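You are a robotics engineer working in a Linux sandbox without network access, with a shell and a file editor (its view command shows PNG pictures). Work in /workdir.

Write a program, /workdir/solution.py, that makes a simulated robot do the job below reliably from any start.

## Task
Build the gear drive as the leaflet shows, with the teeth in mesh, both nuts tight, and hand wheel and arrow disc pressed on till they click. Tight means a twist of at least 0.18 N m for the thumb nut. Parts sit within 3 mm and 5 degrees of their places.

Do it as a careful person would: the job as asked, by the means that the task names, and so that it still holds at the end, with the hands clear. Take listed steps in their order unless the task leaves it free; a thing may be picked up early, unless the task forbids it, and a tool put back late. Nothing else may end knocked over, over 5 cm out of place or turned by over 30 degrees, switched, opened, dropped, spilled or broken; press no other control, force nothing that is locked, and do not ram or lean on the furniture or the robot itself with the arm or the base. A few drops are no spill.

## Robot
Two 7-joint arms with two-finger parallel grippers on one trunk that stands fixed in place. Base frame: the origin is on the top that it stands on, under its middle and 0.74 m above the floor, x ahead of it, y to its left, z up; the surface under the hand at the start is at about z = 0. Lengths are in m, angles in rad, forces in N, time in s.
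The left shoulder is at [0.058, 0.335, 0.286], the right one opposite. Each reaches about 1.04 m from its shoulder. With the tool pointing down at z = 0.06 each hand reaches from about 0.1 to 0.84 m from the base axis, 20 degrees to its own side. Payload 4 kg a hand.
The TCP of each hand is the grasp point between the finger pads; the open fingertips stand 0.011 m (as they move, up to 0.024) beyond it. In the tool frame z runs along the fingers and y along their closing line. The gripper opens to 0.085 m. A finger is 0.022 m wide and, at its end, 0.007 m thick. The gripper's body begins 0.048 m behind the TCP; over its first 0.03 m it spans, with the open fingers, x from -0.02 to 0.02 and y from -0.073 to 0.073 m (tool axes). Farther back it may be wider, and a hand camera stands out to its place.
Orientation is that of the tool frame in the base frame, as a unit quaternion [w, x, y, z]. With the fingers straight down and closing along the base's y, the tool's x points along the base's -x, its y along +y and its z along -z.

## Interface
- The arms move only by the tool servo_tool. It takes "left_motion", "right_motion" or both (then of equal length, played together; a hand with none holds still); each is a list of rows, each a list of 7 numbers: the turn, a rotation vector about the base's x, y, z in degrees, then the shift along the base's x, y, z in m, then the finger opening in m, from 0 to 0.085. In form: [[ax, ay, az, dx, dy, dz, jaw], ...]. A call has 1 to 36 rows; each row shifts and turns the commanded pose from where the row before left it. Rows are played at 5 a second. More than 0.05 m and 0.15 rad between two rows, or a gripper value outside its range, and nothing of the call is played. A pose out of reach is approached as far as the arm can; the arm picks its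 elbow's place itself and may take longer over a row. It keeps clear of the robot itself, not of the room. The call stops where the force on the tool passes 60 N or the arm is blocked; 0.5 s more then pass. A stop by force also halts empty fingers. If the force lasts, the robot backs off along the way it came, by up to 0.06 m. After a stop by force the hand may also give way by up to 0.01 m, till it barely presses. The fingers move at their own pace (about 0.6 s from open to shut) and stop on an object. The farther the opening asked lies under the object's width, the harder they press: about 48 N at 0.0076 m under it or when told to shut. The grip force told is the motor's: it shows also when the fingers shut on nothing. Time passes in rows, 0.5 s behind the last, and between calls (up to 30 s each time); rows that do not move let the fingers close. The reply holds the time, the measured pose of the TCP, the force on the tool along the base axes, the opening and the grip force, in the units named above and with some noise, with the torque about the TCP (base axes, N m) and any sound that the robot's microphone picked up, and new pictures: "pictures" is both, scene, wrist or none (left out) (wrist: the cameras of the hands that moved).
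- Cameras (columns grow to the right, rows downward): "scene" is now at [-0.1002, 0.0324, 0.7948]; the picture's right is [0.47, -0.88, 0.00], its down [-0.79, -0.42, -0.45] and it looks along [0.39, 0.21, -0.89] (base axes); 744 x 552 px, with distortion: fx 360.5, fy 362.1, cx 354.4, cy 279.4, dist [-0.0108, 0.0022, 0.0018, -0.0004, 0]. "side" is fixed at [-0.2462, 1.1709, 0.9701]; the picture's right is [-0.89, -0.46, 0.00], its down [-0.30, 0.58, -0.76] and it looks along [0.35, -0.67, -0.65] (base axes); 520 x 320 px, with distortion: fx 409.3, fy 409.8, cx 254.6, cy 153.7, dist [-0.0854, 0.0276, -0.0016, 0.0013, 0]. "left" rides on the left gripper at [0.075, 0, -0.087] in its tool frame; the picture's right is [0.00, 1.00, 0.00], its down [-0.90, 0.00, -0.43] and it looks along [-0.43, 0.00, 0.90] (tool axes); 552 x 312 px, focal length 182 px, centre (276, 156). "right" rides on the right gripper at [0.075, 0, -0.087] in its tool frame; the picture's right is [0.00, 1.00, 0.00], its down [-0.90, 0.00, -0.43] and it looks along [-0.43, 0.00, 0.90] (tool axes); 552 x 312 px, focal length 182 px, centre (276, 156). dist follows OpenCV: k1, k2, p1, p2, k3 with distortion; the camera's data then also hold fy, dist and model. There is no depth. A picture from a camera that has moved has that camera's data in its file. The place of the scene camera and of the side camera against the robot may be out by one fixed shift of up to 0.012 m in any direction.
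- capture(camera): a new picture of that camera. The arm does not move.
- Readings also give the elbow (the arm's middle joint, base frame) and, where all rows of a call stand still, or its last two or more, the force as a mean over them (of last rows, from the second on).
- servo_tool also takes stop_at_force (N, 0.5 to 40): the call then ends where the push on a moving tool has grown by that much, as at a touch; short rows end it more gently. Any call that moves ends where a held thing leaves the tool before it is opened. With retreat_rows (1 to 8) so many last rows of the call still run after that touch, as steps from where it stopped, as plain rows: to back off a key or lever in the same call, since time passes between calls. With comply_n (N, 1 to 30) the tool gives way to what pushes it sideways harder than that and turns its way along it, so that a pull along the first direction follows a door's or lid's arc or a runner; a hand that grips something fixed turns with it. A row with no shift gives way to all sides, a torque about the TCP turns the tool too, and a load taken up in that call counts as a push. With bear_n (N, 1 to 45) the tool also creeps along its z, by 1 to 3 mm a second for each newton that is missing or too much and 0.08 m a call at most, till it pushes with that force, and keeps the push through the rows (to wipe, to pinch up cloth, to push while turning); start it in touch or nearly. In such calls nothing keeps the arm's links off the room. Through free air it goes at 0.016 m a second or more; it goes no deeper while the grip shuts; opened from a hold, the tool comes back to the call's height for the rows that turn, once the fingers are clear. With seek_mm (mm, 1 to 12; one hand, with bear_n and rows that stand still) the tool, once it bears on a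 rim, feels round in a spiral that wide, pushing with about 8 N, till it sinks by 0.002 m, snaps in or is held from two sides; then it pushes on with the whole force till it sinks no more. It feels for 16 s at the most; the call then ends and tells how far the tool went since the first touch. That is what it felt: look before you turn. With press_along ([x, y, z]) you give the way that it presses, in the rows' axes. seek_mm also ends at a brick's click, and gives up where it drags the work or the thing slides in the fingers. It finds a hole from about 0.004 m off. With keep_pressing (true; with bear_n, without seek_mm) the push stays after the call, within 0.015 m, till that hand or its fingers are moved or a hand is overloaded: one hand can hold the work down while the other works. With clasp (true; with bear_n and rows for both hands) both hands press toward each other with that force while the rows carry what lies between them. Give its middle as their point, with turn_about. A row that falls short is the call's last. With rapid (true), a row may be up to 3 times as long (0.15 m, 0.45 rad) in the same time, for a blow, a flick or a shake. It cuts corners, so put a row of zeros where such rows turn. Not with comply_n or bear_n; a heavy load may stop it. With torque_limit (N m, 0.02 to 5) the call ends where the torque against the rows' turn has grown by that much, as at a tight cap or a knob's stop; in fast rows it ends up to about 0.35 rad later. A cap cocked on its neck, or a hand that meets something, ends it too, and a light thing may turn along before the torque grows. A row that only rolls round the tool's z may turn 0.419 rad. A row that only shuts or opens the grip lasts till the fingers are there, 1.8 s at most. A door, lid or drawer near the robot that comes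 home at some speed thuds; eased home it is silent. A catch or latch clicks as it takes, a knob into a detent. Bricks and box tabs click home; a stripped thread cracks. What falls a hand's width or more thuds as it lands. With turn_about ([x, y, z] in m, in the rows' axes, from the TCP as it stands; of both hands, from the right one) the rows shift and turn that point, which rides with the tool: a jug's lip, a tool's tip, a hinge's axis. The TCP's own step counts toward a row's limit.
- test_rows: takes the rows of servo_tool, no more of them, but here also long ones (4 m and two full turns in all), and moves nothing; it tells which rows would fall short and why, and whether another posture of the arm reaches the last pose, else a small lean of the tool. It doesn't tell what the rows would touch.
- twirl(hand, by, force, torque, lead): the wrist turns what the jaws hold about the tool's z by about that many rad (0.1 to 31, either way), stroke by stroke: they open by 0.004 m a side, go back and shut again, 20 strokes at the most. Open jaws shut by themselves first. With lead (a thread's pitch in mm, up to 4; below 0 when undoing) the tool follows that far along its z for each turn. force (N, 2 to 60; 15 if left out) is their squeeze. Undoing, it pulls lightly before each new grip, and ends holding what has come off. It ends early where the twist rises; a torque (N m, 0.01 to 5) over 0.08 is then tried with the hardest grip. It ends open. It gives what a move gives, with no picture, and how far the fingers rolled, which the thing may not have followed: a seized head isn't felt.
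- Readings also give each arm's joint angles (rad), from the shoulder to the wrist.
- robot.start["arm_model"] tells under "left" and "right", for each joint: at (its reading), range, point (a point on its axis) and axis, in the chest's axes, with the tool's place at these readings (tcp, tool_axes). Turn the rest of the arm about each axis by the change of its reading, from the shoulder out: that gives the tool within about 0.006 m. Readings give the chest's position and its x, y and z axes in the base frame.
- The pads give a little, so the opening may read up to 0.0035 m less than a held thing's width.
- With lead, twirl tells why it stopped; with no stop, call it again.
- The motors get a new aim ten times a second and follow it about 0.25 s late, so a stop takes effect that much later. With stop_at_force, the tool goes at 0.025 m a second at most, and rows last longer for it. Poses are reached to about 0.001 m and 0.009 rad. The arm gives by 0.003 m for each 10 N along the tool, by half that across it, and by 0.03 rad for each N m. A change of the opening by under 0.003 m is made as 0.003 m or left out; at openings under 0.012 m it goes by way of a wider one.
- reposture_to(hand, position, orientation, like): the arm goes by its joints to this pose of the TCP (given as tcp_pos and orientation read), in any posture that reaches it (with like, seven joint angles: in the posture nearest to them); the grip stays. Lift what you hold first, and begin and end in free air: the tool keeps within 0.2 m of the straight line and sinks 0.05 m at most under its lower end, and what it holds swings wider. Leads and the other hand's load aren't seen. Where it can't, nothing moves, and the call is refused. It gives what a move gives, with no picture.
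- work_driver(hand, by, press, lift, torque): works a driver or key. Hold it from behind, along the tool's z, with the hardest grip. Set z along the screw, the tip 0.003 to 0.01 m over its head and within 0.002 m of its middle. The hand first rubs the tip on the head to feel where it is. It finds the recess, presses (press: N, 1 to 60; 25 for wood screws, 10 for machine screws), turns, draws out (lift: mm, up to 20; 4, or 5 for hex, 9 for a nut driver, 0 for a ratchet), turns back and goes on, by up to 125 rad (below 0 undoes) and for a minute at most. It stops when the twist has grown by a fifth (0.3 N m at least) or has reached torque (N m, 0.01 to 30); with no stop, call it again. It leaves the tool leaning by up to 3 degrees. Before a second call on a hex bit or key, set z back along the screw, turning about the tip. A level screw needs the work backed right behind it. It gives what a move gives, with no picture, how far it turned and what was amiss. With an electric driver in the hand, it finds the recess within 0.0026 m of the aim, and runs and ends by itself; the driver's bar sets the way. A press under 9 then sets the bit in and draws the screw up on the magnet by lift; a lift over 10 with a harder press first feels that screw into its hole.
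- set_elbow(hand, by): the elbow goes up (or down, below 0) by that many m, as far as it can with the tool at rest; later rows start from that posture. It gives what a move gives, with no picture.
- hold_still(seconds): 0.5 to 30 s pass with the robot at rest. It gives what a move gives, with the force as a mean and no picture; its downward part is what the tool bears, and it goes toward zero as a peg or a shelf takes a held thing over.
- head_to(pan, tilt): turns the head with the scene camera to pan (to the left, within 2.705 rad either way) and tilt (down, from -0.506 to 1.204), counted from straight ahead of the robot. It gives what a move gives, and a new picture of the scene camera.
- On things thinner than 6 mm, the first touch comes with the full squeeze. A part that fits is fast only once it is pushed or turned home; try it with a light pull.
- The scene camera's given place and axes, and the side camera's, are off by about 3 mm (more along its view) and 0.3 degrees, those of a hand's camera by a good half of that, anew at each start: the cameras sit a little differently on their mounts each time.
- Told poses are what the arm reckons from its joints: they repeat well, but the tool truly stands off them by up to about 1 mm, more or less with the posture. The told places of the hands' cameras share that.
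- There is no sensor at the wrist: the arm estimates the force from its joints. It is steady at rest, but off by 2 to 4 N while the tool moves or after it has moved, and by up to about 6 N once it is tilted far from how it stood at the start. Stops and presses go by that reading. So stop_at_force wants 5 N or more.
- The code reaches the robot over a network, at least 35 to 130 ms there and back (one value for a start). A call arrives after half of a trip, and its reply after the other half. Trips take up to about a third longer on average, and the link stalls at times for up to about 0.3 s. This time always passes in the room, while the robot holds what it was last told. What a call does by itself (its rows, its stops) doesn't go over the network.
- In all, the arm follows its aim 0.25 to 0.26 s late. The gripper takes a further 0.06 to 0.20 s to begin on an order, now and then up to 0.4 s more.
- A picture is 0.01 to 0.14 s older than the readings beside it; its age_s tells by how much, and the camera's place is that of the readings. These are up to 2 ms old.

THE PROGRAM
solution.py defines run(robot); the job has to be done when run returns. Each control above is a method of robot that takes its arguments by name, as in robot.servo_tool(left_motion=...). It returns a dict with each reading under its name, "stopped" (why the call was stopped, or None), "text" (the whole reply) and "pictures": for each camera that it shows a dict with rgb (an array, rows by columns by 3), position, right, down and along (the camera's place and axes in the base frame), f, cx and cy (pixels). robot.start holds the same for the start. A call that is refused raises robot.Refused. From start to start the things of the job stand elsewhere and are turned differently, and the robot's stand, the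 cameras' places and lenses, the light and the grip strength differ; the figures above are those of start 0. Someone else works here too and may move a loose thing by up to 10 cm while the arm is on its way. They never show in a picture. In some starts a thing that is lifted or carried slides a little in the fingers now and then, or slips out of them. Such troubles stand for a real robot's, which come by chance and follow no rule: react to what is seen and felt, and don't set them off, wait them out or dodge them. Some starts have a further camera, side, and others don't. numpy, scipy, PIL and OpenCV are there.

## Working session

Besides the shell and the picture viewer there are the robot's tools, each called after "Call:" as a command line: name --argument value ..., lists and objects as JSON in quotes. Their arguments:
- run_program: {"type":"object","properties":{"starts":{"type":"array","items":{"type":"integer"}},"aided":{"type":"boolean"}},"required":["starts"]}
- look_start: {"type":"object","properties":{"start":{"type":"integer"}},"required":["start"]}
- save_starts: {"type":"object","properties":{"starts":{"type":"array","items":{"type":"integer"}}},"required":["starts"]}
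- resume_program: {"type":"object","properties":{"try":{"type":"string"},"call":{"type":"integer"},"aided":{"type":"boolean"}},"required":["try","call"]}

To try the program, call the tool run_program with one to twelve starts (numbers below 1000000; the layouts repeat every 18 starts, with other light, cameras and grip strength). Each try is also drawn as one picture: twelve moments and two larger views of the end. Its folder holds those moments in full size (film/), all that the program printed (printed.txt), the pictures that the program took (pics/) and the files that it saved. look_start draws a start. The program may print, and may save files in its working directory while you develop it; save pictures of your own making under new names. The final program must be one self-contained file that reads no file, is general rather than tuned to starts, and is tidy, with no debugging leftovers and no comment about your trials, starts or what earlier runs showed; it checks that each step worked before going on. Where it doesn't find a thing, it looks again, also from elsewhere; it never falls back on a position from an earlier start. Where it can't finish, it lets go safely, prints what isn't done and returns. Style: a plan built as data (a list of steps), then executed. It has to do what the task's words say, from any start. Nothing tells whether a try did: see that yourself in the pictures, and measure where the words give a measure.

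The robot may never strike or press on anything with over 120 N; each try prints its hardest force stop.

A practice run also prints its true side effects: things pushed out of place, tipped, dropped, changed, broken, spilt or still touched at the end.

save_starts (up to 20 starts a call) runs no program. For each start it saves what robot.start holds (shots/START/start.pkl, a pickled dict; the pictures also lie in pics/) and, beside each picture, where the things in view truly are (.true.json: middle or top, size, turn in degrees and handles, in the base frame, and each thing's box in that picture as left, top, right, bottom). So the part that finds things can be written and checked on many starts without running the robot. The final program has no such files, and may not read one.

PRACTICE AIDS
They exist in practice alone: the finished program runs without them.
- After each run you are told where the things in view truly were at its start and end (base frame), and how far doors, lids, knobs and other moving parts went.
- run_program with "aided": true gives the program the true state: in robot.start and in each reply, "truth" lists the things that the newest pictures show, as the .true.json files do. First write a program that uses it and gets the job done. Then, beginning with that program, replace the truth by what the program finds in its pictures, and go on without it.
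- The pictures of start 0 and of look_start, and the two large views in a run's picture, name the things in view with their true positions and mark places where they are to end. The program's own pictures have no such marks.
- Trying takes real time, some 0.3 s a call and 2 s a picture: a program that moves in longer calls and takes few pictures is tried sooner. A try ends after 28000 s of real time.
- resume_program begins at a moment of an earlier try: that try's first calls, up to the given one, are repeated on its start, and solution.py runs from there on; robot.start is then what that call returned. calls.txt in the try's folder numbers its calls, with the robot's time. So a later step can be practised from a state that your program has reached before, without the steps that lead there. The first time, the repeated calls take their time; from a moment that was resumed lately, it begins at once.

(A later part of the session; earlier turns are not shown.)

```bash
cd /workdir && cat dev/src/35_arm.py
```

```text
# ---------------------------------------------------------------- the hand

DOWN = np.diag([-1.0, 1.0, -1.0, 1.0])
OPEN = 0.085
TRAVEL = 0.135          # height of the TCP on its way from place to place
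YAWS = np.arange(0, TURN, 18 * DEG)

# Balls (x, y, z, radius) round the hand and the wrist, in the tool's frame.
HAND = np.array([(0.08, 0, -0.104, 0.02), (-0.036, 0, -0.105, 0.022), (0, 0, -0.09, 0.04),
                 (0, 0, -0.15, 0.047), (0, 0, -0.21, 0.047), (0, 0, -0.31, 0.055),
                 (0.055, 0.03, -0.15, 0.018), (0.055, -0.03, -0.15, 0.018),
                 (0, 0.045, -0.04, 0.028), (0, -0.045, -0.04, 0.028),
                 (0, 0.022, 0.008, 0.016), (0, -0.022, 0.008, 0.016)])
# Rods (end, end, radius) round the trunk and the arms' columns.
STAND = [((0, 0, 0), (0, 0, 0.05), 0.05), ((-0.08, 0, 0.1), (0.052, 0, 0.1), 0.033),
         ((0, 0, 0.11), (-0.12, 0, 0.78), 0.025),
         ((0.06, 0.33, 0), (0.06, 0.33, 0.29), 0.05), ((0.06, -0.33, 0), (0.06, -0.33, 0.29), 0.05)]


def tool_frame(poses):
    x, y, z, yaw, tilt = np.moveaxis(np.asarray(poses, float), -1, 0)
    return frame(x, y, z, yaw, -tilt) @ DOWN


def pose_of(tool):
    yaw, tilt = np.arctan2(-tool[..., 0, 1], tool[..., 1, 1]), np.arctan2(-tool[..., 2, 0], -tool[..., 2, 2])
    return np.concatenate([tool[..., :3, 3], np.stack([yaw, tilt], -1)], -1)


def poses_that_put(points, targets, yaws, tilts):
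    """The tool poses that bring points of the tool's frame to the targets."""
    poses = np.stack(np.broadcast_arrays(0.0, 0.0, 0.0, yaws, tilts), -1)
    poses[:, :3] = targets - (tool_frame(poses)[:, :3, :3] @ np.asarray(points)[..., None])[..., 0]
    return poses


def fingertip(width):
    """How far the fingertips stand beyond the TCP at an opening."""
    return np.sqrt(0.0571 ** 2 - (width / 2 - 0.0049) ** 2) - 0.0327


def gripper_blocks(width):
    """The corners of the pads, the links and the palm, in the tool's frame."""
    tip, y = fingertip(width) / MM, width / 2 / MM
    pad = [(11, y + 1, tip), (11, y + 8, tip), (11, y + 1, tip - 38), (11, y + 16, tip - 30)]
    link = [(13.5, y + 6, tip - 38), (8, y + 29, tip - 36), (19.5, y + 3, tip - 46), (19.5, 8, -80), (8, 75, -75)]
    palm = [(14, 0, -48), (14, 40, -48), (40, 0, -80), (40, 40, -80)]
    return [np.vstack([np.multiply(block, (front, side, 1)) for front in (-1, 1)]) * MM
            for block in (pad, link, palm) for side in (-1, 1)]


def crowding(poses, points, shut, opened):
    """How much the gripper, at any opening between the two, is hemmed in by the points.

    It is 0 with room to spare, 1 at a touch and up to 9 where they are well in its way.
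    """
    room = np.ones(len(poses))
    for index, tool in enumerate(tool_frame(poses) if len(points) else []):
        x, y, z = carry(np.linalg.inv(tool), points).T
        back = (fingertip(shut) - z) / MM
        deep = np.where((x > 0) & (back > 100), 100, np.interp(back, [30, 45, 80, 100], [11, 20, 20, 55]))
        wide = opened / 2 + np.interp(back, [0, 12, 30, 36, 50], [7.5, 9, 16, 30, 73 - opened / 2 / MM]) * MM
        inner = np.where(back < 60, shut / 2 - np.abs(y), -1)
        room[index] = np.max([np.abs(x) - deep * MM, np.abs(y) - wide, inner, -2.5 * back * MM], 0).min()
    return np.clip(1 - room / (4 * MM), 0, 3) ** 2


def ways_to_take(part, place):
    """Tool poses that have the part between the pads, their tilt against it, and their cost."""
    yaws, slides = ([0, np.pi], np.arange(-45, 46, 15)) if part is BAR else (YAWS, [0, -3, 3, -6, 6])
    yaw, tilt, slide, rise = combinations(yaw_of(place) + yaws, np.arange(-60, 46, 15) * DEG, slides, [0, 0.5, 1])
    axis = place[:3, 2]
    ahead, aside = axis[0] * np.cos(yaw) + axis[1] * np.sin(yaw), axis[1] * np.cos(yaw) - axis[0] * np.sin(yaw)
    edge = np.clip(tilt / (30 * DEG), -1, 1) * 7 + slide
    corner = (11 - edge * np.sign(tilt)) * np.sin(np.abs(tilt)) * MM
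    height = np.interp(rise, [0, 1], part.tips) + corner
    poses = poses_that_put(np.c_[edge * MM, 0 * edge, 0 * edge + fingertip(part.width)],
                           place[:3, 3] + np.outer(height, axis), yaw, tilt + np.arctan2(-ahead, axis[2]))
    cost = np.abs(tilt) / (30 * DEG) + (slide / max(slides)) ** 2 + 0.5 * rise + np.abs(aside) / (8 * DEG)
    sound = (tilt == 0) | ((np.abs(edge) <= 7) & (height < part.prisms[0].high - 3 * MM) & (part is not BAR))
    return poses[sound], tilt[sound], cost[sound]


# ---------------------------------------------------------------- the arms

class Arm:
    """One arm: what it can reach, how it moves and what its camera sees."""

    UPPER, FORE, WRIST = 0.4208, 0.3143, 0.3095

    def __init__(self, robot, name, side):
        self.robot, self.name, self.side = robot, name, side
        self.shoulder = np.array([0.06, 0.33 * side, 0.286])
        self.reading, self.sounds = robot.start, ""
        self.aim, self.jaw = self.tool, OPEN
        self.mount = within(self.tool, camera_frame(robot.start["pictures"][name]))
        self.correction = np.eye(4)     # from the camera's told place to its true one
        self.bed = None                 # the bed's frame as this arm has measured it
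        self.load, self.grip = None, None     # the part in the fingers, and its frame in the tool's

    @property
    def tool(self):
        tool = frame(*self.reading[self.name + "_tcp_pos"])
        tool[:3, :3] = Rotation.from_quat(np.roll(self.reading[self.name + "_orientation"], -1)).as_matrix()
        return tool

    @property
    def width(self):
        return self.reading[self.name + "_width"]

    @property
    def joints(self):
        return self.reading[self.name + "_joint angles"]

    @property
    def twist(self):
        return self.reading[self.name + "_wrist_torque"][2]

    @property
    def foot(self):
        """The height of the load's foot."""
        return (self.tool @ self.grip)[2, 3]

    def heard_click(self):
        return "snap" in self.sounds or "click" in self.sounds

    def poses_to_stand(self, points, spins):
        """The tool poses that have the load upright at the points, turned by the spins."""
        tilt = np.arctan2(-self.grip[0, 2], -self.grip[2, 2])
        turned = yaw_of(tool_frame([0, 0, 0, 0, tilt]) @ self.grip)
        return poses_that_put(self.grip[:3, 3], points, np.asarray(spins) - turned, tilt)

    def balls(self):
        """Balls round the hand and what it holds, in the tool's frame."""
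        if self.load is not BAR:
            return HAND
        along = carry(self.grip, np.outer(np.linspace(-0.11, 0.11, 11), [1, 0, 0]))
        return np.vstack([HAND, np.c_[along, np.full(len(along), 0.014)]])

    def reaches(self, poses, spare=1.0):
        """Which of the poses lie within the joints' ranges and clear of the robot itself."""
        tools = tool_frame(poses)
        wrist = tools[:, :3, 3] - self.WRIST * tools[:, :3, 2] - self.shoulder
        span, azimuth = length(wrist), np.arctan2(wrist[:, 1], wrist[:, 0])
        upper, fore = self.UPPER, self.FORE
        lift = (np.arccos(wrist[:, 2] / span)
                - np.arccos(np.clip((upper ** 2 - fore ** 2 + span ** 2) / (2 * upper * span), -1, 1)))
        bend = np.arccos(np.clip((span ** 2 - upper ** 2 - fore ** 2) / (2 * upper * fore), -1, 1))
        forearm = frame(yaw=azimuth, pitch=lift + bend)
        hand = within(forearm, tools)
        swing, flex = np.arctan2(hand[:, 1, 2], hand[:, 0, 2]), np.arccos(hand[:, 2, 2].clip(-1, 1))
        roll = np.arctan2(-hand[:, 2, 1], hand[:, 2, 0])
        able = ((span > 0.255 + 0.01 * spare) & (span < 0.725 - 0.008 * spare) & (flex > 0.08)
                & (flex < 2.0 - 0.1 * spare) & (np.abs(swing) < 2.0) & (np.abs(roll) < 3.0 - 0.2 * spare))
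        balls = self.balls()
        arm = (wrist + self.shoulder)[:, None] - forearm[:, None, :3, 2] * np.c_[[0.1, 0.2, 0.3]]
        centres, radii = np.concatenate([carry(tools, balls[:, :3]), arm], 1), np.r_[balls[:, 3], [0.055] * 3]
        other_arm = (self.shoulder * [1, -1, 1], self.shoulder * [1, -1, 2.5], 0.075)
        for start, end, radius in [*STAND, other_arm]:
            rod = np.subtract(end, start)
            nearest = start + np.clip((centres - start) @ rod / (rod @ rod), 0, 1)[..., None] * rod
            able &= (length(centres - nearest) - radii).min(1) > radius + (5 + 5 * spare) * MM
        return able

    def rows(self, frames):
        path = np.array([self.aim, *frames])
        turns = Rotation.from_matrix(path[1:, :3, :3] @ np.swapaxes(path[:-1, :3, :3], 1, 2))
        rows = np.c_[turns.as_rotvec() / DEG, np.diff(path[:, :3, 3], axis=0), np.full(len(frames), self.jaw)]
        return {self.name + "_motion": rows.tolist()}

    def can_follow(self, frames):
        """Asks the robot whether it could lead the tool through the frames."""
        few = np.unique(np.linspace(0, len(frames) - 1, 36).round().astype(int))
        text = self.robot.test_rows(**self.rows(frames[few]))["text"]
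        if "every row is in reach" not in text: log("   test_rows:", pose_of(frames[-1]), text[:300])  #DEV
        return "every row is in reach" in text

    def play(self, frames, **options):
        """Leads the tool through the frames, one a row. Returns why it stopped early, if it did."""
        for first in range(0, len(frames), 36):
            chunk = frames[first:first + 36]
            self.reading = self.robot.servo_tool(**self.rows(chunk), **options)
            self.sounds += str(self.reading.get("heard") or "")
            self.aim = chunk[-1]
            trace(self, chunk, options)  #DEV
            if self.reading["stopped"] or "bear_n" in options:
                self.aim = self.tool
                return self.reading["stopped"]
        return None

    def line(self, goal, stride=0.04):
        count = max(1, int(np.ceil((apart(self.aim, goal) / [stride, 0.14]).max())))
        return between(self.aim, goal, np.arange(1, count + 1) / count)

    def glide(self, frames):
        """Moves through free air and comes to rest."""
        stopped = self.play([*frames, frames[-1]])
        if stopped:
            raise Setback(f"the {self.name} arm was stopped on its way ({stopped})")
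        off = (apart(self.aim, self.tool) / [1.5 * MM, 1 * DEG]).max()
        self.aim = between(self.aim, self.tool, [1 if off > 1 else 0.4])[0]
        if off > 8:
            raise Setback(f"the {self.name} arm fell short of its aim")

    def lower(self, by, force):
        """Goes down gently. Tells whether it met something before the end."""
        return bool(self.play(self.line(frame(z=-by) @ self.aim, 4 * MM), stop_at_force=force))

    def rise(self, to=TRAVEL):
        if self.aim[2, 3] < to - 5 * MM:
            self.glide(self.line(frame(z=to - self.aim[2, 3]) @ self.aim, 0.025))

    def set_jaw(self, opening):
        self.jaw = float(np.clip(opening, 0, OPEN))
        self.play([self.aim])

    def let_go(self):
        part, self.load = self.load, None
        self.set_jaw(part.width + 10 * MM)

    def raise_elbow(self):
        self.reading = self.robot.set_elbow(hand=self.name, by=0.2)
        self.aim = self.tool

    def unwind(self, pose):
        """Goes to a parking pose by the joints, to end with none of them wound up."""
        turn = np.roll(Rotation.from_matrix(tool_frame(pose)[:3, :3]).as_quat(), 1)
        self.reading = self.robot.reposture_to(hand=self.name, position=pose[:3].tolist(), orientation=turn.tolist(),
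                                               like=[float(wrap(np.pi - pose[3])), 0.25, 0, 1.6, 0, 1.3, 0])
        self.aim = self.tool

    def swing(self, start, end):
        """The poses on the way between two places, each (azimuth, radius, z, yaw, tilt).

        Azimuth and radius are those of the wrist, from the shoulder.
        """
        def poses(count):
            azimuth, radius, z, yaw, tilt = np.linspace(start, end, count + 1).T
            xy = (complex(*self.shoulder[:2]) + radius * np.exp(1j * azimuth)
                  + self.WRIST * np.sin(tilt) * np.exp(1j * yaw))
            return np.c_[xy.real, xy.imag, z, yaw, tilt]

        steps = np.diff(poses(10), axis=0)
        return poses(int(10 * max(length(steps[:, :3]).max() / 0.04, length(steps[0, 3:]) / 0.13) + 0.95))[1:]

    def routes(self, goal):
        """Ways to a pose, as lists of poses: the plain swing first, then higher ones and detours."""
        poses = np.array([pose_of(self.aim), goal])
        x, y, _ = (carry(tool_frame(poses), [[0, 0, -self.WRIST]])[:, 0] - self.shoulder).T
        azimuth = np.arctan2(y, x)
        start, last = np.c_[azimuth, np.hypot(x, y), poses[:, 2], azimuth + (poses[:, 3] - azimuth) % TURN, poses[:, 4]]
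        detours = [None, *itertools.product([0.5, 0.25, 0.75], [0.3, 0.38, 0.46, 0.25])]
        for extra_turn, detour, height in itertools.product([0, TURN], detours, [TRAVEL, 0.2, 0.3]):
            end = last - [0, 0, 0, np.copysign(extra_turn, last[3] - start[3]), 0]
            up, over = (np.r_[place[:2], max(place[2], height), place[3:]] for place in (start, end))
            corners = [start, up, over, end]
            if detour:
                corners.insert(2, up + detour[0] * (over - up))
                corners[2][1] = detour[1]
            legs = np.vstack([self.swing(a, b) for a, b in itertools.pairwise(corners)])
            yield np.vstack([legs, goal])

    def travel(self, goal, is_clear, onward=()):
        """Goes to a pose, if there is a way there and on through the onward frames."""
        sound = (route for route in self.routes(goal)
                 if self.reaches(route[min(2, len(route) - 1):], 0).all() and is_clear(self, route))
        for route in itertools.islice(sound, 6):
            if self.can_follow(np.array([*tool_frame(route), *onward])):
                self.glide([*self.line(tool_frame(route[0])), *tool_frame(route[1:])])
                return True
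        log("   no route", self.name, pose_of(self.aim), goal)  #DEV
        return False

    def look(self):
        """A picture from this hand, with the gripper masked, and the tool's frame as it was taken."""
        picture = self.robot.capture(camera=self.name)["pictures"][self.name]
        view = View(picture, self.correction)
        view.tool = camera_frame(picture) @ np.linalg.inv(self.mount)
        mask = np.zeros(view.hidden.shape, np.uint8)
        for block in gripper_blocks(self.width):
            cv2.fillConvexPoly(mask, cv2.convexHull(np.int32(view.project(carry(view.tool, block)).round())), 1)
        view.hidden = mask > 0
        keep(self, picture, view)  #DEV
        return view
```

```bash
cd /workdir && sed -n 1,330p dev/src/40_job.py
```

```text
# ---------------------------------------------------------------- the job

class Table:
    """What the pictures have shown of the top: where it is bare, and where tall things may stand."""

    def __init__(self):
        self.patch = Patch((0.3, 0), 0.9, 5 * MM)
        self.bare = self.low = np.zeros(self.patch.xy.shape[:2], bool)
        self.heights = np.zeros(self.low.shape)

    def add(self, view):
        patch = self.patch
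        wood, low, seen = (view.flatten(view.shows(*colours), patch, 0) > 0.5
                           for colours in (["wood"], ["wood", "tray"], view.colours))
        seen &= length(patch.xy - view.eye[:2]) < 1.5 * view.eye[2]
        self.bare = np.where(seen, wood, self.bare)
        self.low = self.low | patch.grow(patch.grow(low & seen, -0.01), 0.01)
        self.heights = np.minimum(1.6 * patch.distance(self.low), 0.26)
        self.heights[self.heights < 0.09] = -1

    def intrusion(self, arm, poses):
        """How deep the hand would be in whatever hides the top, at each pose."""
        balls = arm.balls()
        centres = carry(tool_frame(poses), balls[:, :3])
        return (self.patch.read(self.heights, centres) - centres[..., 2] + 1.9 * balls[:, 3]).max(1).clip(0)

    def is_clear(self, arm, route):
        depths = self.intrusion(arm, route)
        return depths.max() <= max(depths[0], depths[-1]) + 5 * MM


class Job:
    """Carries out the steps, and keeps track of what lies where."""

    def __init__(self, robot):
        self.robot, self.table = robot, Table()
        self.arms = [Arm(robot, "left", 1), Arm(robot, "right", -1)]
        self.out = list(self.arms)      # the arms that are not parked
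        self.overview = []              # the views in which parts are sought
        self.close_ups = []             # views of single parts, which may show others too
        self.visited = []               # (part, point): where the overview no longer holds
        self.bed = None
        self.built = {}                 # mounting step: its part's frame in the bed's
        self.begin_step()

    def begin_step(self):
        self.last_seen = None                           # where the step's part was last
        self.bumps = np.zeros((0, 3))                   # where the fingers met something unseen
        self.hits = {}                                  # (view, part): its sightings there
        self.tries = dict.fromkeys(self.arms, 0)

    def do(self, step):
        """Tries a step till it works. Tells whether it did."""
        self.begin_step()
        for _ in range(ATTEMPTS):
            try:
                log("==", step)  #DEV
                self.free_hands(step)
                getattr(self, step.action)(step)
                return True
            except (Setback, self.robot.Refused) as why:
                print(f"{step}: {why}")
        return False

    def free_hands(self, step):
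        for arm in self.out:
            arm.rise()
            if arm.load and arm.width > arm.load.width - 4 * MM:
                self.set_aside(arm, step)
            arm.load = None

    def finish(self, step):
        """Puts down what is still held and takes the hands away."""
        for action in (lambda: self.free_hands(step), self.park):
            try:
                action()
            except (Setback, self.robot.Refused) as why:
                print(f"clearing the hands: {why}")

    # ------------------------------------------------------------ getting about

    def park(self, but=None):
        for arm in [arm for arm in self.out if arm is not but]:
            azimuth = arm.side * np.array([70, 55, 85]) * DEG
            spots = np.c_[0.39 * np.cos(azimuth), 0.39 * np.sin(azimuth), [0.01] * 3] + arm.shoulder
            arm.jaw = arm.jaw if arm.load else OPEN
            poses = poses_that_put([0, 0, 0], spots, azimuth + np.pi, 0)
            if not any(arm.travel(pose, self.table.is_clear) for pose in poses):
                arm.play(arm.line(frame(z=0.35 - arm.aim[2, 3]) @ arm.aim))
                arm.unwind(poses[0])
                log("   forced park", arm.name)  #DEV
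            elif abs(arm.joints[2]) > 1:
                log("   unwinding", arm.name, arm.joints)  #DEV
                with suppress(self.robot.Refused):
                    arm.unwind(pose_of(arm.aim))
            self.out.remove(arm)

    def approach(self, arm, stops, costs, ends=None):
        """Takes the arm to the best of the stops from which it can go on to the end. Returns its index."""
        ends = stops if ends is None else ends
        intrusion = self.table.intrusion(arm, ends)
        costs = costs + 0.15 * np.abs(wrap(stops[:, 3] - pose_of(arm.aim)[3])) + intrusion / 0.01
        possible = arm.reaches(stops) & arm.reaches(ends) & (intrusion < 0.06)
        for afresh in (False, True) if possible.any() else ():
            if abs(arm.joints[2]) > 1:
                log("   elbow", arm.name, arm.joints)  #DEV
                arm.raise_elbow()
            self.park(but=None if afresh or abs(arm.joints[2]) > 1.5 else arm)
            self.out, left = [arm], possible.copy()
            for _ in range(6):
                best = np.flatnonzero(left)[costs[left].argmin()]
                if arm.travel(stops[best], self.table.is_clear, [tool_frame(ends[best])]):
                    log("   at", arm.name, stops[best, :3] / MM, stops[best, 3:] / DEG, f"cost {costs[best]:.2f} intr {intrusion[best]:.3f}")  #DEV
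                    return best
                left &= length(wrap(stops[:, 3:] - stops[best, 3:])) > 14 * DEG
                if not left.any():
                    break
        raise OutOfReach(f"the {arm.name} arm cannot get there")

    def look_at(self, arm, point, distance=0.225, slant=0.0, yaw=None):
        """A picture of a point from above, or from about `slant` off the vertical."""
        yaws, tilts, ray = combinations((yaw or 0) + YAWS, np.array([0, -25, -45, 20]) * DEG,
                                        np.array([2, 11, 20, 27]) * DEG)
        ahead = arm.mount[:3, 3] + distance * np.c_[-np.sin(ray), 0 * ray, np.cos(ray)]
        poses = poses_that_put(ahead, point, yaws, tilts)
        poses[:, 2] = np.maximum(poses[:, 2], TRAVEL - 0.015)
        costs = np.abs(ray + tilts - slant) / (15 * DEG) + np.abs(tilts) / (25 * DEG)
        self.approach(arm, poses, costs + (0 if yaw is None else 2 * np.abs(wrap(yaws - yaw))))
        view = arm.look()
        if not arm.load:
            self.table.add(view)
        return view

    # ------------------------------------------------------------ finding things

    def survey(self):
        self.park()
        scene = View(self.robot.capture(camera="scene")["pictures"]["scene"])
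        self.overview, self.close_ups, self.visited = [*(arm.look() for arm in self.arms), scene], [], []
        for view in self.overview:
            self.table.add(view)

    def wider_looks(self):
        """Widens the overview step by step. Yields how alike a thing must look to be worth a visit."""
        yield 0.6
        self.overview, self.close_ups = self.overview + self.close_ups, []
        yield 0.6
        self.survey()
        yield 0.55
        for arm, (x, y) in itertools.product(self.arms, [(0.15, 0.55), (0.4, 0.5), (0.38, 0.15), (0.15, 0.15)]):
            with suppress(OutOfReach):
                self.overview.append(self.look_at(arm, [x, arm.side * y, 0], distance=0.36))
                yield 0.6
        yield from [0.35] * 2

    def leads(self, part):
        """Places where the part may lie, the likeliest first."""
        if self.last_seen is not None and part is not BED:
            place, self.last_seen = self.last_seen, None
            yield place
        for least in self.wider_looks():
            for view in self.overview:
                if (view, part) not in self.hits:
                    self.hits[view, part] = list(self.sightings(view, part, *view.field()))
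            hits = sorted((hit for view in self.overview for hit in self.hits[view, part]), key=lambda hit: -hit[0])
            log("   hits", least, [(round(s, 2), *np.int32(p[:2, 3] / MM).tolist()) for s, p in hits[:5]])  #DEV
            fresh = (place for likeness, place in hits if likeness > least
                     and not any(kind is part and length(xy - place[:2, 3]) < 0.03 for kind, xy in self.visited))
            yield from itertools.islice(fresh, 3)

    def sightings(self, view, part, centre, reach):
        """(likeness, frame) for what looks like the loose part, and more so than like another."""
        taken = view.covered([] if part is BED else self.assembly(self.bed) + [(PINS, self.bed)])
        rivals = [other for other in (TALL, NUT, DISC) if other is not part and other.colour == part.colour]
        for likeness, place in scan(view, part, centre, reach):
            best_rival = max([hit[0] for other in rivals for hit in spot(view, other, place[:2, 3], 0.012)], default=0)
            if likeness > best_rival - 0.1 and view.read(taken, carry(place, [[[0, 0, 5 * MM]]])) < 0.5:
                astray = 0 if part is BED else max(0, apart(place, self.bed)[0] - 0.55)
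                yield likeness - 0.3 * (likeness < best_rival) - 2 * float(astray), place

    def assembly(self, bed):
        return [(step.part, bed @ place) for step, place in self.built.items()]

    def assembly_points(self):
        things = [(BED, self.bed), *self.assembly(self.bed)]
        return np.vstack([carry(place, part.rims[part.rims[:, 6] < 0, :3][::2]) for part, place in things])

    def find_bed(self, arm):
        """Finds the bed and which way round it lies."""
        for lead in itertools.chain([] if self.bed is None else [self.bed], self.leads(BED)):
            view = self.look_at(arm, lead[:3, 3], slant=11 * DEG, yaw=yaw_of(lead) + np.pi / 2)
            self.visited.append((BED, lead[:2, 3]))
            for _, place in scan(view, BED, lead[:2, 3], 0.13):
                ways = [fit(BED, [view], place @ frame(yaw=turn), UPRIGHT, reaches=(6, 4, 3, 2, 1.5))
                        for turn in (0, np.pi)]
                place, share = max(ways, key=lambda way: label_contrast(view, way[0]))
                log("   bed", place[:3, 3] / MM, yaw_of(place) / DEG, share, [label_contrast(view, way[0]) for way in ways])  #DEV
                if share > 0.25 and label_contrast(view, place) > 0.3:
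                    return place, view
        raise Setback("the bed is nowhere to be seen")

    def calibrate(self, arm):
        """Looks at the bed from several sides, and works out both its place and the camera's."""
        if arm.bed is not None:
            return
        arm.correction, arm.jaw = np.eye(4), OPEN
        self.bed, first = self.find_bed(arm)
        bed, heading = self.bed @ frame(z=-self.bed[2, 3]), pose_of(first.tool)[3]
        views = [first] + [self.look_at(arm, carry(bed, [x, 0, 0]), 0.22, 20 * DEG, heading + turn)
                           for x, turn in ((-0.06, 0), (0.06, 0), (0.06, np.pi), (-0.06, np.pi))]

        def as_seen(values):
            moved = bed @ frame(values[6], values[7], 0, values[8])
            return [view.camera @ within(view.camera @ nudge(values), moved) for view in views]

        freedom = [2 * MM] * 3 + [0.05 * DEG] * 3 + [5 * MM, 5 * MM, 0.1]
        values, share = align(BED, views, as_seen, freedom, self.assembly(bed), (6, 5, 4, 3, 2, 1.5, 1.5))
        log("   calibrated", arm.name, values[:3] / MM, values[3:6] / DEG, f"share {share:.2f}")  #DEV
        if share < 0.35:
            raise Setback("the views of the bed disagree")
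        arm.correction = nudge(values)
        self.bed = arm.bed = bed @ frame(values[6], values[7], 0, values[8])
        compare(BED, self.bed)  #DEV

    def check_bed(self, arm, view):
        """Makes sure that the bed still lies about where it was measured, and follows any creep."""
        others = self.assembly(arm.bed) + ([(arm.load, view.tool @ arm.grip)] if arm.load else [])
        place, share = fit(BED, [view], arm.bed, (MM, MM, 0, 0, 0, 0.01), others, (2, 1.5))
        log("   bed check", within(arm.bed, place)[:2, 3] / MM, f"{yaw_of(within(arm.bed, place)) / DEG:.2f} share {share:.2f}")  #DEV
        if share < 0.25 or apart(place, arm.bed)[0] > 2 * MM:
            for each in self.arms:
                each.bed = None
            raise Setback("the bed has moved")
        arm.bed = between(arm.bed, place, [0.4])[0]

    def recognise(self, view, part, lead):
        """The frame of the part that the view shows nearest to a point, or None."""
        hits = [hit for hit in self.sightings(view, part, lead, 0.13) if hit[0] > 0.4]
        log("   near", [(round(s, 2), *np.int32(p[:3, 3] / MM).tolist()) for s, p in hits][::2])  #DEV
        while hits:
            nearest = min((place for _, place in hits), key=lambda place: length(place[:3, 3] - lead))
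            same = [place for _, place in hits if apart(place, nearest)[0] < part.radius]
            place, share = max((fit_any_spin(part, [view], place, LEVEL) for place in same[:2]), key=lambda r: r[1])
            if share > 0.3:
                return place
            hits = [hit for hit in hits if apart(hit[1], nearest)[0] >= part.radius]
        return None

    def find(self, step):
        """Finds the step's part. Returns the arm that looks down on it, its view and the part's frame."""
        part = step.part
        for place in self.leads(part):
            for _ in range(3):
                arm, lead = self.arm_to_fetch(step, place), place[:3, 3]
                self.visited.append((part, lead[:2]))
                try:
                    self.calibrate(arm)
                    arm.jaw = OPEN
                    view = self.look_at(arm, lead, yaw=yaw_of(place) + np.pi / 2 if part is BAR else None)
                except OutOfReach:
                    self.tries[arm] += 1
                    break
                place = self.recognise(view, part, lead)
                if place is None:
                    break
                if length(place[:2, 3] - lead[:2]) < 0.03:
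                    self.visited.append((part, place[:2, 3]))
                    self.close_ups.append(view)
                    self.last_seen = place
                    return arm, view, place
        raise Setback(f"the {part.name} is nowhere to be seen")

    # ------------------------------------------------------------ fetching and carrying

    def serves(self, arm, step):
        """Whether the arm can work at the step's place with its fingers straight down."""
        yaws, heights = combinations(yaw_of(self.bed) + np.array([0, np.pi]), [step.z + 25, step.entry + 45])
        points = carry(self.bed, np.c_[0 * heights + step.x, 0 * heights, heights] * MM)
        return arm.reaches(poses_that_put([0, 0, 0], points, yaws, 0)).reshape(2, 2).all(1).any()

    def arm_to_fetch(self, step, place):
        poses, _, costs = ways_to_take(step.part, place)

        def bother(arm):
            best = np.sort(np.where(arm.reaches(poses), costs, 20))[:len(costs) // 30 + 1]
            return best.mean() + 3 * (not self.serves(arm, step)) + 0.3 * (arm not in self.out) + 0.4 * self.tries[arm]

        return min(self.arms, key=bother)

    def awkwardness(self, arm, step, place, poses):
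        """For each way to take the part, how badly it suits the way in which the part has to go on."""
        holds, spins, costs = within(place, tool_frame(poses)), self.spins(step), []
        for spin in spins[::1 + len(spins) // 30]:
            ends = pose_of(self.bed @ frame(step.x * MM, 0, step.entry * MM, spin) @ holds)
            costs.append(np.where(arm.reaches(ends, 1.3), 4 * np.sin(ends[:, 3] - yaw_of(self.bed)) ** 2, 5))
        return np.min(costs, 0)

    def take(self, arm, step, view, place):
        """Takes up a part that the view shows from above. Tells whether it lay level."""
        part = step.part
        self.tries[arm] += 1
        things, specks, level = surroundings(view, part, place)
        things, views = np.vstack([things, self.bumps, self.assembly_points()]), [view]
        arm.jaw = opened = part.width + 14 * MM
        for _ in range(2):
            planned = place = resting_place(part, views, place, level)
            poses, _, costs = ways_to_take(part, place)
            able = arm.reaches(poses)
            poses, costs = poses[able], costs[able] + self.awkwardness(arm, step, place, poses[able])
            costs += 2 * crowding(poses, things, part.width, opened) + 0.2 * crowding(poses, specks, part.width, opened)
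            stops = poses_that_put([0, 0, 0.035], poses[:, :3], poses[:, 3], poses[:, 4])
            pose = poses[self.approach(arm, stops, costs, poses)]
            views.append(arm.look())
            again, share = fit(part, views[-1:], place, LEVEL)
            log("   again", within(place, again)[:2, 3] / MM, f"share {share:.2f}")  #DEV
            if share < 0.25 or apart(again, place)[0] > 6 * MM:
                raise Setback(f"the {part.name} is not where it was")
            place = resting_place(part, views, place, level)
            if lean_of(within(planned, place)) < 6 * DEG:
                break
        compare(part, place)  #DEV
        middle = [0, 0, part.tips.mean()]
        goal = frame(*(carry(place, middle) - carry(planned, middle))) @ tool_frame(pose)
        for force in (7, 9):
            if not arm.play(arm.line(goal, 5 * MM), stop_at_force=force) or apart(arm.tool, goal)[0] < 2 * MM:
                break
        else:
            tips = combinations([-0.011, 0, 0.011], np.array([-1, 1]) * (opened / 2 + 3 * MM), [fingertip(opened)])
            self.bumps = np.vstack([self.bumps, carry(arm.tool, tips.T)])
            raise Setback(f"the fingers met something beside the {part.name}")
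```

```bash
cd /workdir && sed -n '331,$p' dev/src/40_job.py
```

```text
        arm.set_jaw(part.width - 10 * MM)
        if abs(arm.width - part.width) > 2.5 * MM:
            arm.set_jaw(opened)
            raise Setback(f"the fingers did not close on the {part.name}")
        view = arm.look()
        grip = within(view.tool, place)
        grip[1, 3] = 0
        held, share = fit(part, [view], view.tool @ grip, IN_HAND, reaches=(3, 2, 1.5))
        arm.load, arm.grip, arm.sounds = part, within(view.tool, held), ""
        log("   grip", grip[:3, 3] / MM, arm.grip[:3, 3] / MM, f"w {arm.width} share {share:.2f}")  #DEV
        self.carry_on(arm, arm.rise)
        return lean_of(place) < 6 * DEG

    def carry_on(self, arm, move):
        """Makes a move with a load, and notes where to look for it should it have been lost."""
        try:
            return move()
        finally:
            self.last_seen = frame(*arm.tool[:2, 3], 0, yaw_of(arm.tool @ arm.grip))

    def check_grip(self, arm, view):
        """Makes sure that the load is still held, and measures how far it has slid along the fingers."""
        part, expected = arm.load, view.tool @ arm.grip
        held, share = fit(part, [view], expected, IN_HAND, reaches=(3, 2, 1.5))
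        slid, slid_share = max((fit(part, [view], view.tool @ frame(z=by * MM) @ arm.grip, ON_AXIS, reaches=(2, 1.5))
                                for by in range(-10, 11, 2)), key=lambda result: result[1])
        log("   grip check", (within(view.tool, held) - arm.grip)[:3, 3] / MM, f"{apart(held, expected)[1] / DEG:.1f} w {arm.width} share {share:.2f} slid", (within(view.tool, slid) - arm.grip)[:3, 3] / MM, f"{slid_share:.2f}")  #DEV
        compare(part, expected)  #DEV
        if slid_share > share + 0.1 and apart(slid, expected)[0] > 1.5 * MM:
            expected, held, share = slid, slid, slid_share
        if abs(arm.width - part.width) > 2.5 * MM or share < 0.25 or apart(held, expected)[0] > 1.3 * MM:
            raise Setback(f"the {part.name} has slipped in the fingers")
        arm.grip = within(view.tool, between(expected, held, [0.5])[0])

    def set_aside(self, arm, step):
        """Stands the load on a bare spot, from where an arm can take it straight to its place."""
        patch, part = self.table.patch, arm.load
        room = patch.distance(~self.table.bare)
        spots = patch.xy[::5, ::5][(room[::5, ::5] > 0.04) & (length(patch.xy[::5, ::5] - self.bed[:2, 3]) < 0.4)]
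        index, spins = combinations(range(len(spots)), YAWS).reshape(2, -1)
        points = np.c_[spots[index.astype(int)], 0 * spins]
        ends = arm.poses_to_stand(points, spins)
        straight = poses_that_put([0, 0, 0.025], points, spins, 0)
        handy = np.max([each.reaches(straight).reshape(-1, len(YAWS)).mean(1) * (1 if self.serves(each, step) else 0.5)
                        for each in self.arms], 0)
        margin = patch.read(room, carry(tool_frame(ends) @ arm.grip, part.rims[::5, :3])).min(1)
        costs = (10 * (1 - handy[index.astype(int)]) + 20 * (margin < 0.025) - 30 * np.minimum(margin, 0.06)
                 + 2 * length(points - self.bed[:3, 3]) + length(points - arm.aim[:3, 3]))
        stops = ends + [0, 0, 0.035, 0, 0]
        for _ in range(4):
            point = points[self.carry_on(arm, lambda: self.approach(arm, stops, costs, ends))]
            view, near = arm.look(), Patch(point, part.width / 2 + 0.015, MM)
            foreign = ~view.shows("wood") & ~view.covered([(part, view.tool @ arm.grip)])
            if not near.grow(view.flatten(foreign, near, 0) > 0.5, -5 * MM).any():
                break
            costs += 50 * (length(points - point) < 0.08)
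        for force in (6, 8):
            arm.lower(arm.foot + 4 * MM, force)
            if arm.foot < 8 * MM:
                break
        self.last_seen = frame(*point, yaw_of(arm.tool @ arm.grip))
        arm.let_go()
        arm.rise()

    # ------------------------------------------------------------ the steps

    def mount(self, step):
        """Fetches a part and slides it onto its shaft, peg or stud."""
        if self.bed is None:
            self.bed = next(self.leads(BED), None)
            if self.bed is None:
                raise Setback("the bed is nowhere to be seen")
        for _ in range(3):
            arm, view, place = self.find(step)
            with suppress(OutOfReach):
                if self.take(arm, step, view, place):
                    self.carry_on(arm, lambda: self.slide_on(arm, step))
                    spin = yaw_of(within(arm.bed, arm.tool @ arm.grip))
                    arm.let_go()
                    self.built[step] = self.inspect(arm, step, spin)
                    return
            self.free_hands(step)
        raise Setback(f"no arm can bring the {step.part.name} to its place")

    def spins(self, step):
        """The turns against the bed at which a part may go on."""
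        if step.meshes:
            driver = next(place for done, place in self.built.items() if done.part is step.meshes)
            return -yaw_of(driver) * SMALL / LARGE + np.arange(LARGE) * TURN / LARGE
        return np.arange(0, TURN - 0.01, step.part.symmetry if step.part.symmetry >= np.pi else 6 * DEG)

    def slide_on(self, arm, step):
        """Brings the load over its place and lowers it all the way."""
        part, spins = step.part, yaw_of(arm.bed) + self.spins(step)
        above = np.array([step.x, 0, step.entry + 10]) * MM
        stops = arm.poses_to_stand(carry(arm.bed, above), spins)
        ends = stops - [0, 0, above[2] - step.z * MM, 0, 0]
        costs = 3 * crowding(ends, self.assembly_points(), part.width, part.width + 10 * MM)
        roomy = costs < 5
        costs += np.abs(np.sin(stops[:, 3] - yaw_of(arm.bed)))
        spin = spins[roomy][self.approach(arm, stops[roomy], costs[roomy], ends[roomy])]
        for dx, dy in [(0, 0), (1.5, 0), (-1.5, 0), (0, 1.5), (0, -1.5)]:
            view = arm.look()
            self.check_grip(arm, view)
            self.check_bed(arm, view)
            pose = arm.poses_to_stand(carry(arm.bed, above), [spin])[0]
            pose[:3] += carry(frame(yaw=pose[3]), [dx * MM, dy * MM, 0])
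            arm.glide(arm.line(tool_frame(pose)))
            for turn in (0, 4, -8, 12, 0) if step.meshes else (0, 0):
                arm.lower(arm.foot - (step.z - 5) * MM, 7)
                log("   lowered", f"gap {arm.foot / MM - step.z:.1f}", within(arm.bed, arm.tool @ arm.grip)[:2, 3] / MM - [step.x, 0])  #DEV
                if arm.foot < (step.z + 2.2) * MM:
                    return
                if turn and arm.foot < (step.entry - 2) * MM:
                    held = arm.aim @ arm.grip
                    arm.play(arm.line(held @ frame(z=2 * MM, yaw=turn * DEG) @ np.linalg.inv(arm.grip)))
            arm.glide(arm.line(frame(z=above[2] - arm.foot) @ arm.aim, 0.02))
        raise Setback(f"the {part.name} does not go down")

    def inspect(self, arm, step, spin):
        """Looks whether the part sits at its place. Returns its frame in the bed's."""
        arm.rise()
        seat = frame(step.x * MM, 0, step.z * MM, spin)
        for again in (False, True):
            view = self.look_at(arm, carry(arm.bed, seat[:3, 3]), 0.2, 15 * DEG) if again else arm.look()
            place, share = fit(step.part, [view], arm.bed @ seat, ON_AXIS, reaches=(3, 2, 1.5))
            place = within(arm.bed, place)
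            log("   inspect", (place - seat)[:3, 3] / MM, f"{wrap(yaw_of(place) - spin) / DEG:.1f} share {share:.2f}")  #DEV
            compare(step.part, arm.bed @ place)  #DEV
            if share > 0.25 and apart(place, seat)[0] < 3 * MM:
                return frame(*seat[:3, 3], yaw_of(place))
        raise Setback(f"the {step.part.name} does not sit right")

    def free_yaws(self, arm, point):
        """The longest run of yaws, in rising order, through which the upright tool can turn at a point."""
        yaws = np.arange(0, 2 * TURN, 6 * DEG)
        able = arm.reaches(poses_that_put([0, 0, 0], point, yaws, 0))
        runs = [run[able[run]] for run in np.split(np.arange(len(yaws)), np.flatnonzero(~able))]
        return yaws[max(runs, key=len)][:54]

    def tighten(self, step):
        """Runs a nut down its stud, stroke by stroke, and pulls it tight."""
        part, opened = step.part, step.part.width + 10 * MM
        seated = [step.x * MM, 0, (step.z + 3) * MM + fingertip(part.width)]
        arm = max(self.arms, key=lambda arm: len(self.free_yaws(arm, carry(self.bed, seated)))
                  * (1 + 0.2 * (arm in self.out)) * 0.7 ** self.tries[arm])
        self.tries[arm] += 1
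        self.calibrate(arm)
        yaws, height, arm.jaw = self.free_yaws(arm, carry(arm.bed, seated)), 6 * MM, opened
        ends = poses_that_put([0, 0, height], carry(arm.bed, seated), yaws, 0)
        yaw = yaws[self.approach(arm, ends + [0, 0, 0.03, 0, 0], np.abs(np.arange(len(yaws)) - len(yaws) / 2) / 5, ends)]
        self.check_bed(arm, arm.look())

        def turn_to(end, sink=0.0):
            shares = np.linspace(0, 1, int(abs(end - yaw) / 0.38) + 2)
            first, *rest = tool_frame(poses_that_put(np.outer(height - sink * shares, [0, 0, 1]),
                                                     carry(arm.bed, seated), yaw + (end - yaw) * shares, 0))
            return np.array([*arm.line(first), *rest])

        def stroke(squeeze, angle):
            """Takes the nut, turns it and lets go. Returns the twist that it stood at the end."""
            nonlocal yaw, height
            arm.play(turn_to(start))
            yaw = start
            arm.set_jaw(part.width - squeeze)
            if not 0 < part.width + MM - arm.width < 2.7 * MM:
                arm.set_jaw(opened)
                raise Setback("the fingers did not close on the nut")
            arm.play(turn_to(start - angle, min(height, PITCH * angle / TURN)), torque_limit=0.6)
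            twist = arm.twist
            arm.set_jaw(opened)
            yaw -= (start - pose_of(arm.aim)[3] + 0.1) % TURN - 0.1
            height = max(0, height - PITCH * (start - yaw) / TURN)
            log("   stroke", f"{(start - yaw) / DEG:.0f}/{angle / DEG:.0f} twist {twist - arm.twist:.2f}")  #DEV
            return twist - arm.twist

        if arm.play(arm.line(turn_to(yaw)[-1], 5 * MM), stop_at_force=9):
            raise Setback("the fingers met something beside the nut")
        start, end = (next((each for each in np.linspace(yaw + arm.joints[6] + limit, yaw, 20)
                            if arm.can_follow(turn_to(each + 0.04 * limit))), yaw) for limit in (2.65, -2.65))
        if start - end < 20 * DEG:
            raise OutOfReach(f"the {arm.name} arm has no room to turn the nut")
        # A light grip slips on the seated nut before the bed turns along; the hard one then goes by small angles.
        for turned in np.arange(0, 9 * TURN, start - end):
            twists = [stroke(3 * MM, start - end) + (turned > 7 * TURN)]
            while twists[-1] > 0.08 and len(twists) < 10:
                twists.append(stroke(part.width, 6 * DEG))
                if np.sum(np.array(twists[1:]) > TIGHT) == 2:
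                    self.inspect(arm, step, 0)
                    return
        raise Setback("the nut does not come tight")

    def press(self, step):
        """Presses a part down with the fingertips till it clicks."""
        arm = max(self.arms, key=lambda arm: 3 * self.serves(arm, step) + (arm in self.out) - 0.6 * self.tries[arm])
        self.tries[arm] += 1
        self.calibrate(arm)
        arm.jaw = step.part.width - 24 * MM
        yaws = yaw_of(arm.bed) + np.array([0, 180, 15, 195, -15, 165]) * DEG
        top = carry(arm.bed, [step.x * MM, 0, step.z * MM + step.part.prisms[0].high])
        ends = poses_that_put([0, 0, fingertip(arm.jaw)], top, yaws, 0)
        self.approach(arm, ends + [0, 0, 0.008, 0, 0], np.arange(6) // 2, ends)
        for force in (25, 40):
            arm.lower(0.025, force)
            log("   pressed", force, f"{(arm.tool[2, 3] - ends[0, 2]) / MM:.1f}", arm.reading[arm.name + "_force"], arm.sounds)  #DEV
            if arm.heard_click():
                break
        else:
            arm.play([arm.aim] * 10, bear_n=45)
        clicked = arm.heard_click()
        self.inspect(arm, step, 0)
        if not clicked:
            raise Setback(f"the {step.part.name} did not click")


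def run(robot):
    job, steps = Job(robot), list(PLAN)
    while steps and job.do(steps[0]):
        steps.pop(0)
    job.finish((steps or PLAN)[0])
    print("Not done: " + "; ".join(map(str, steps)) if steps else "The gear drive is built.")
```

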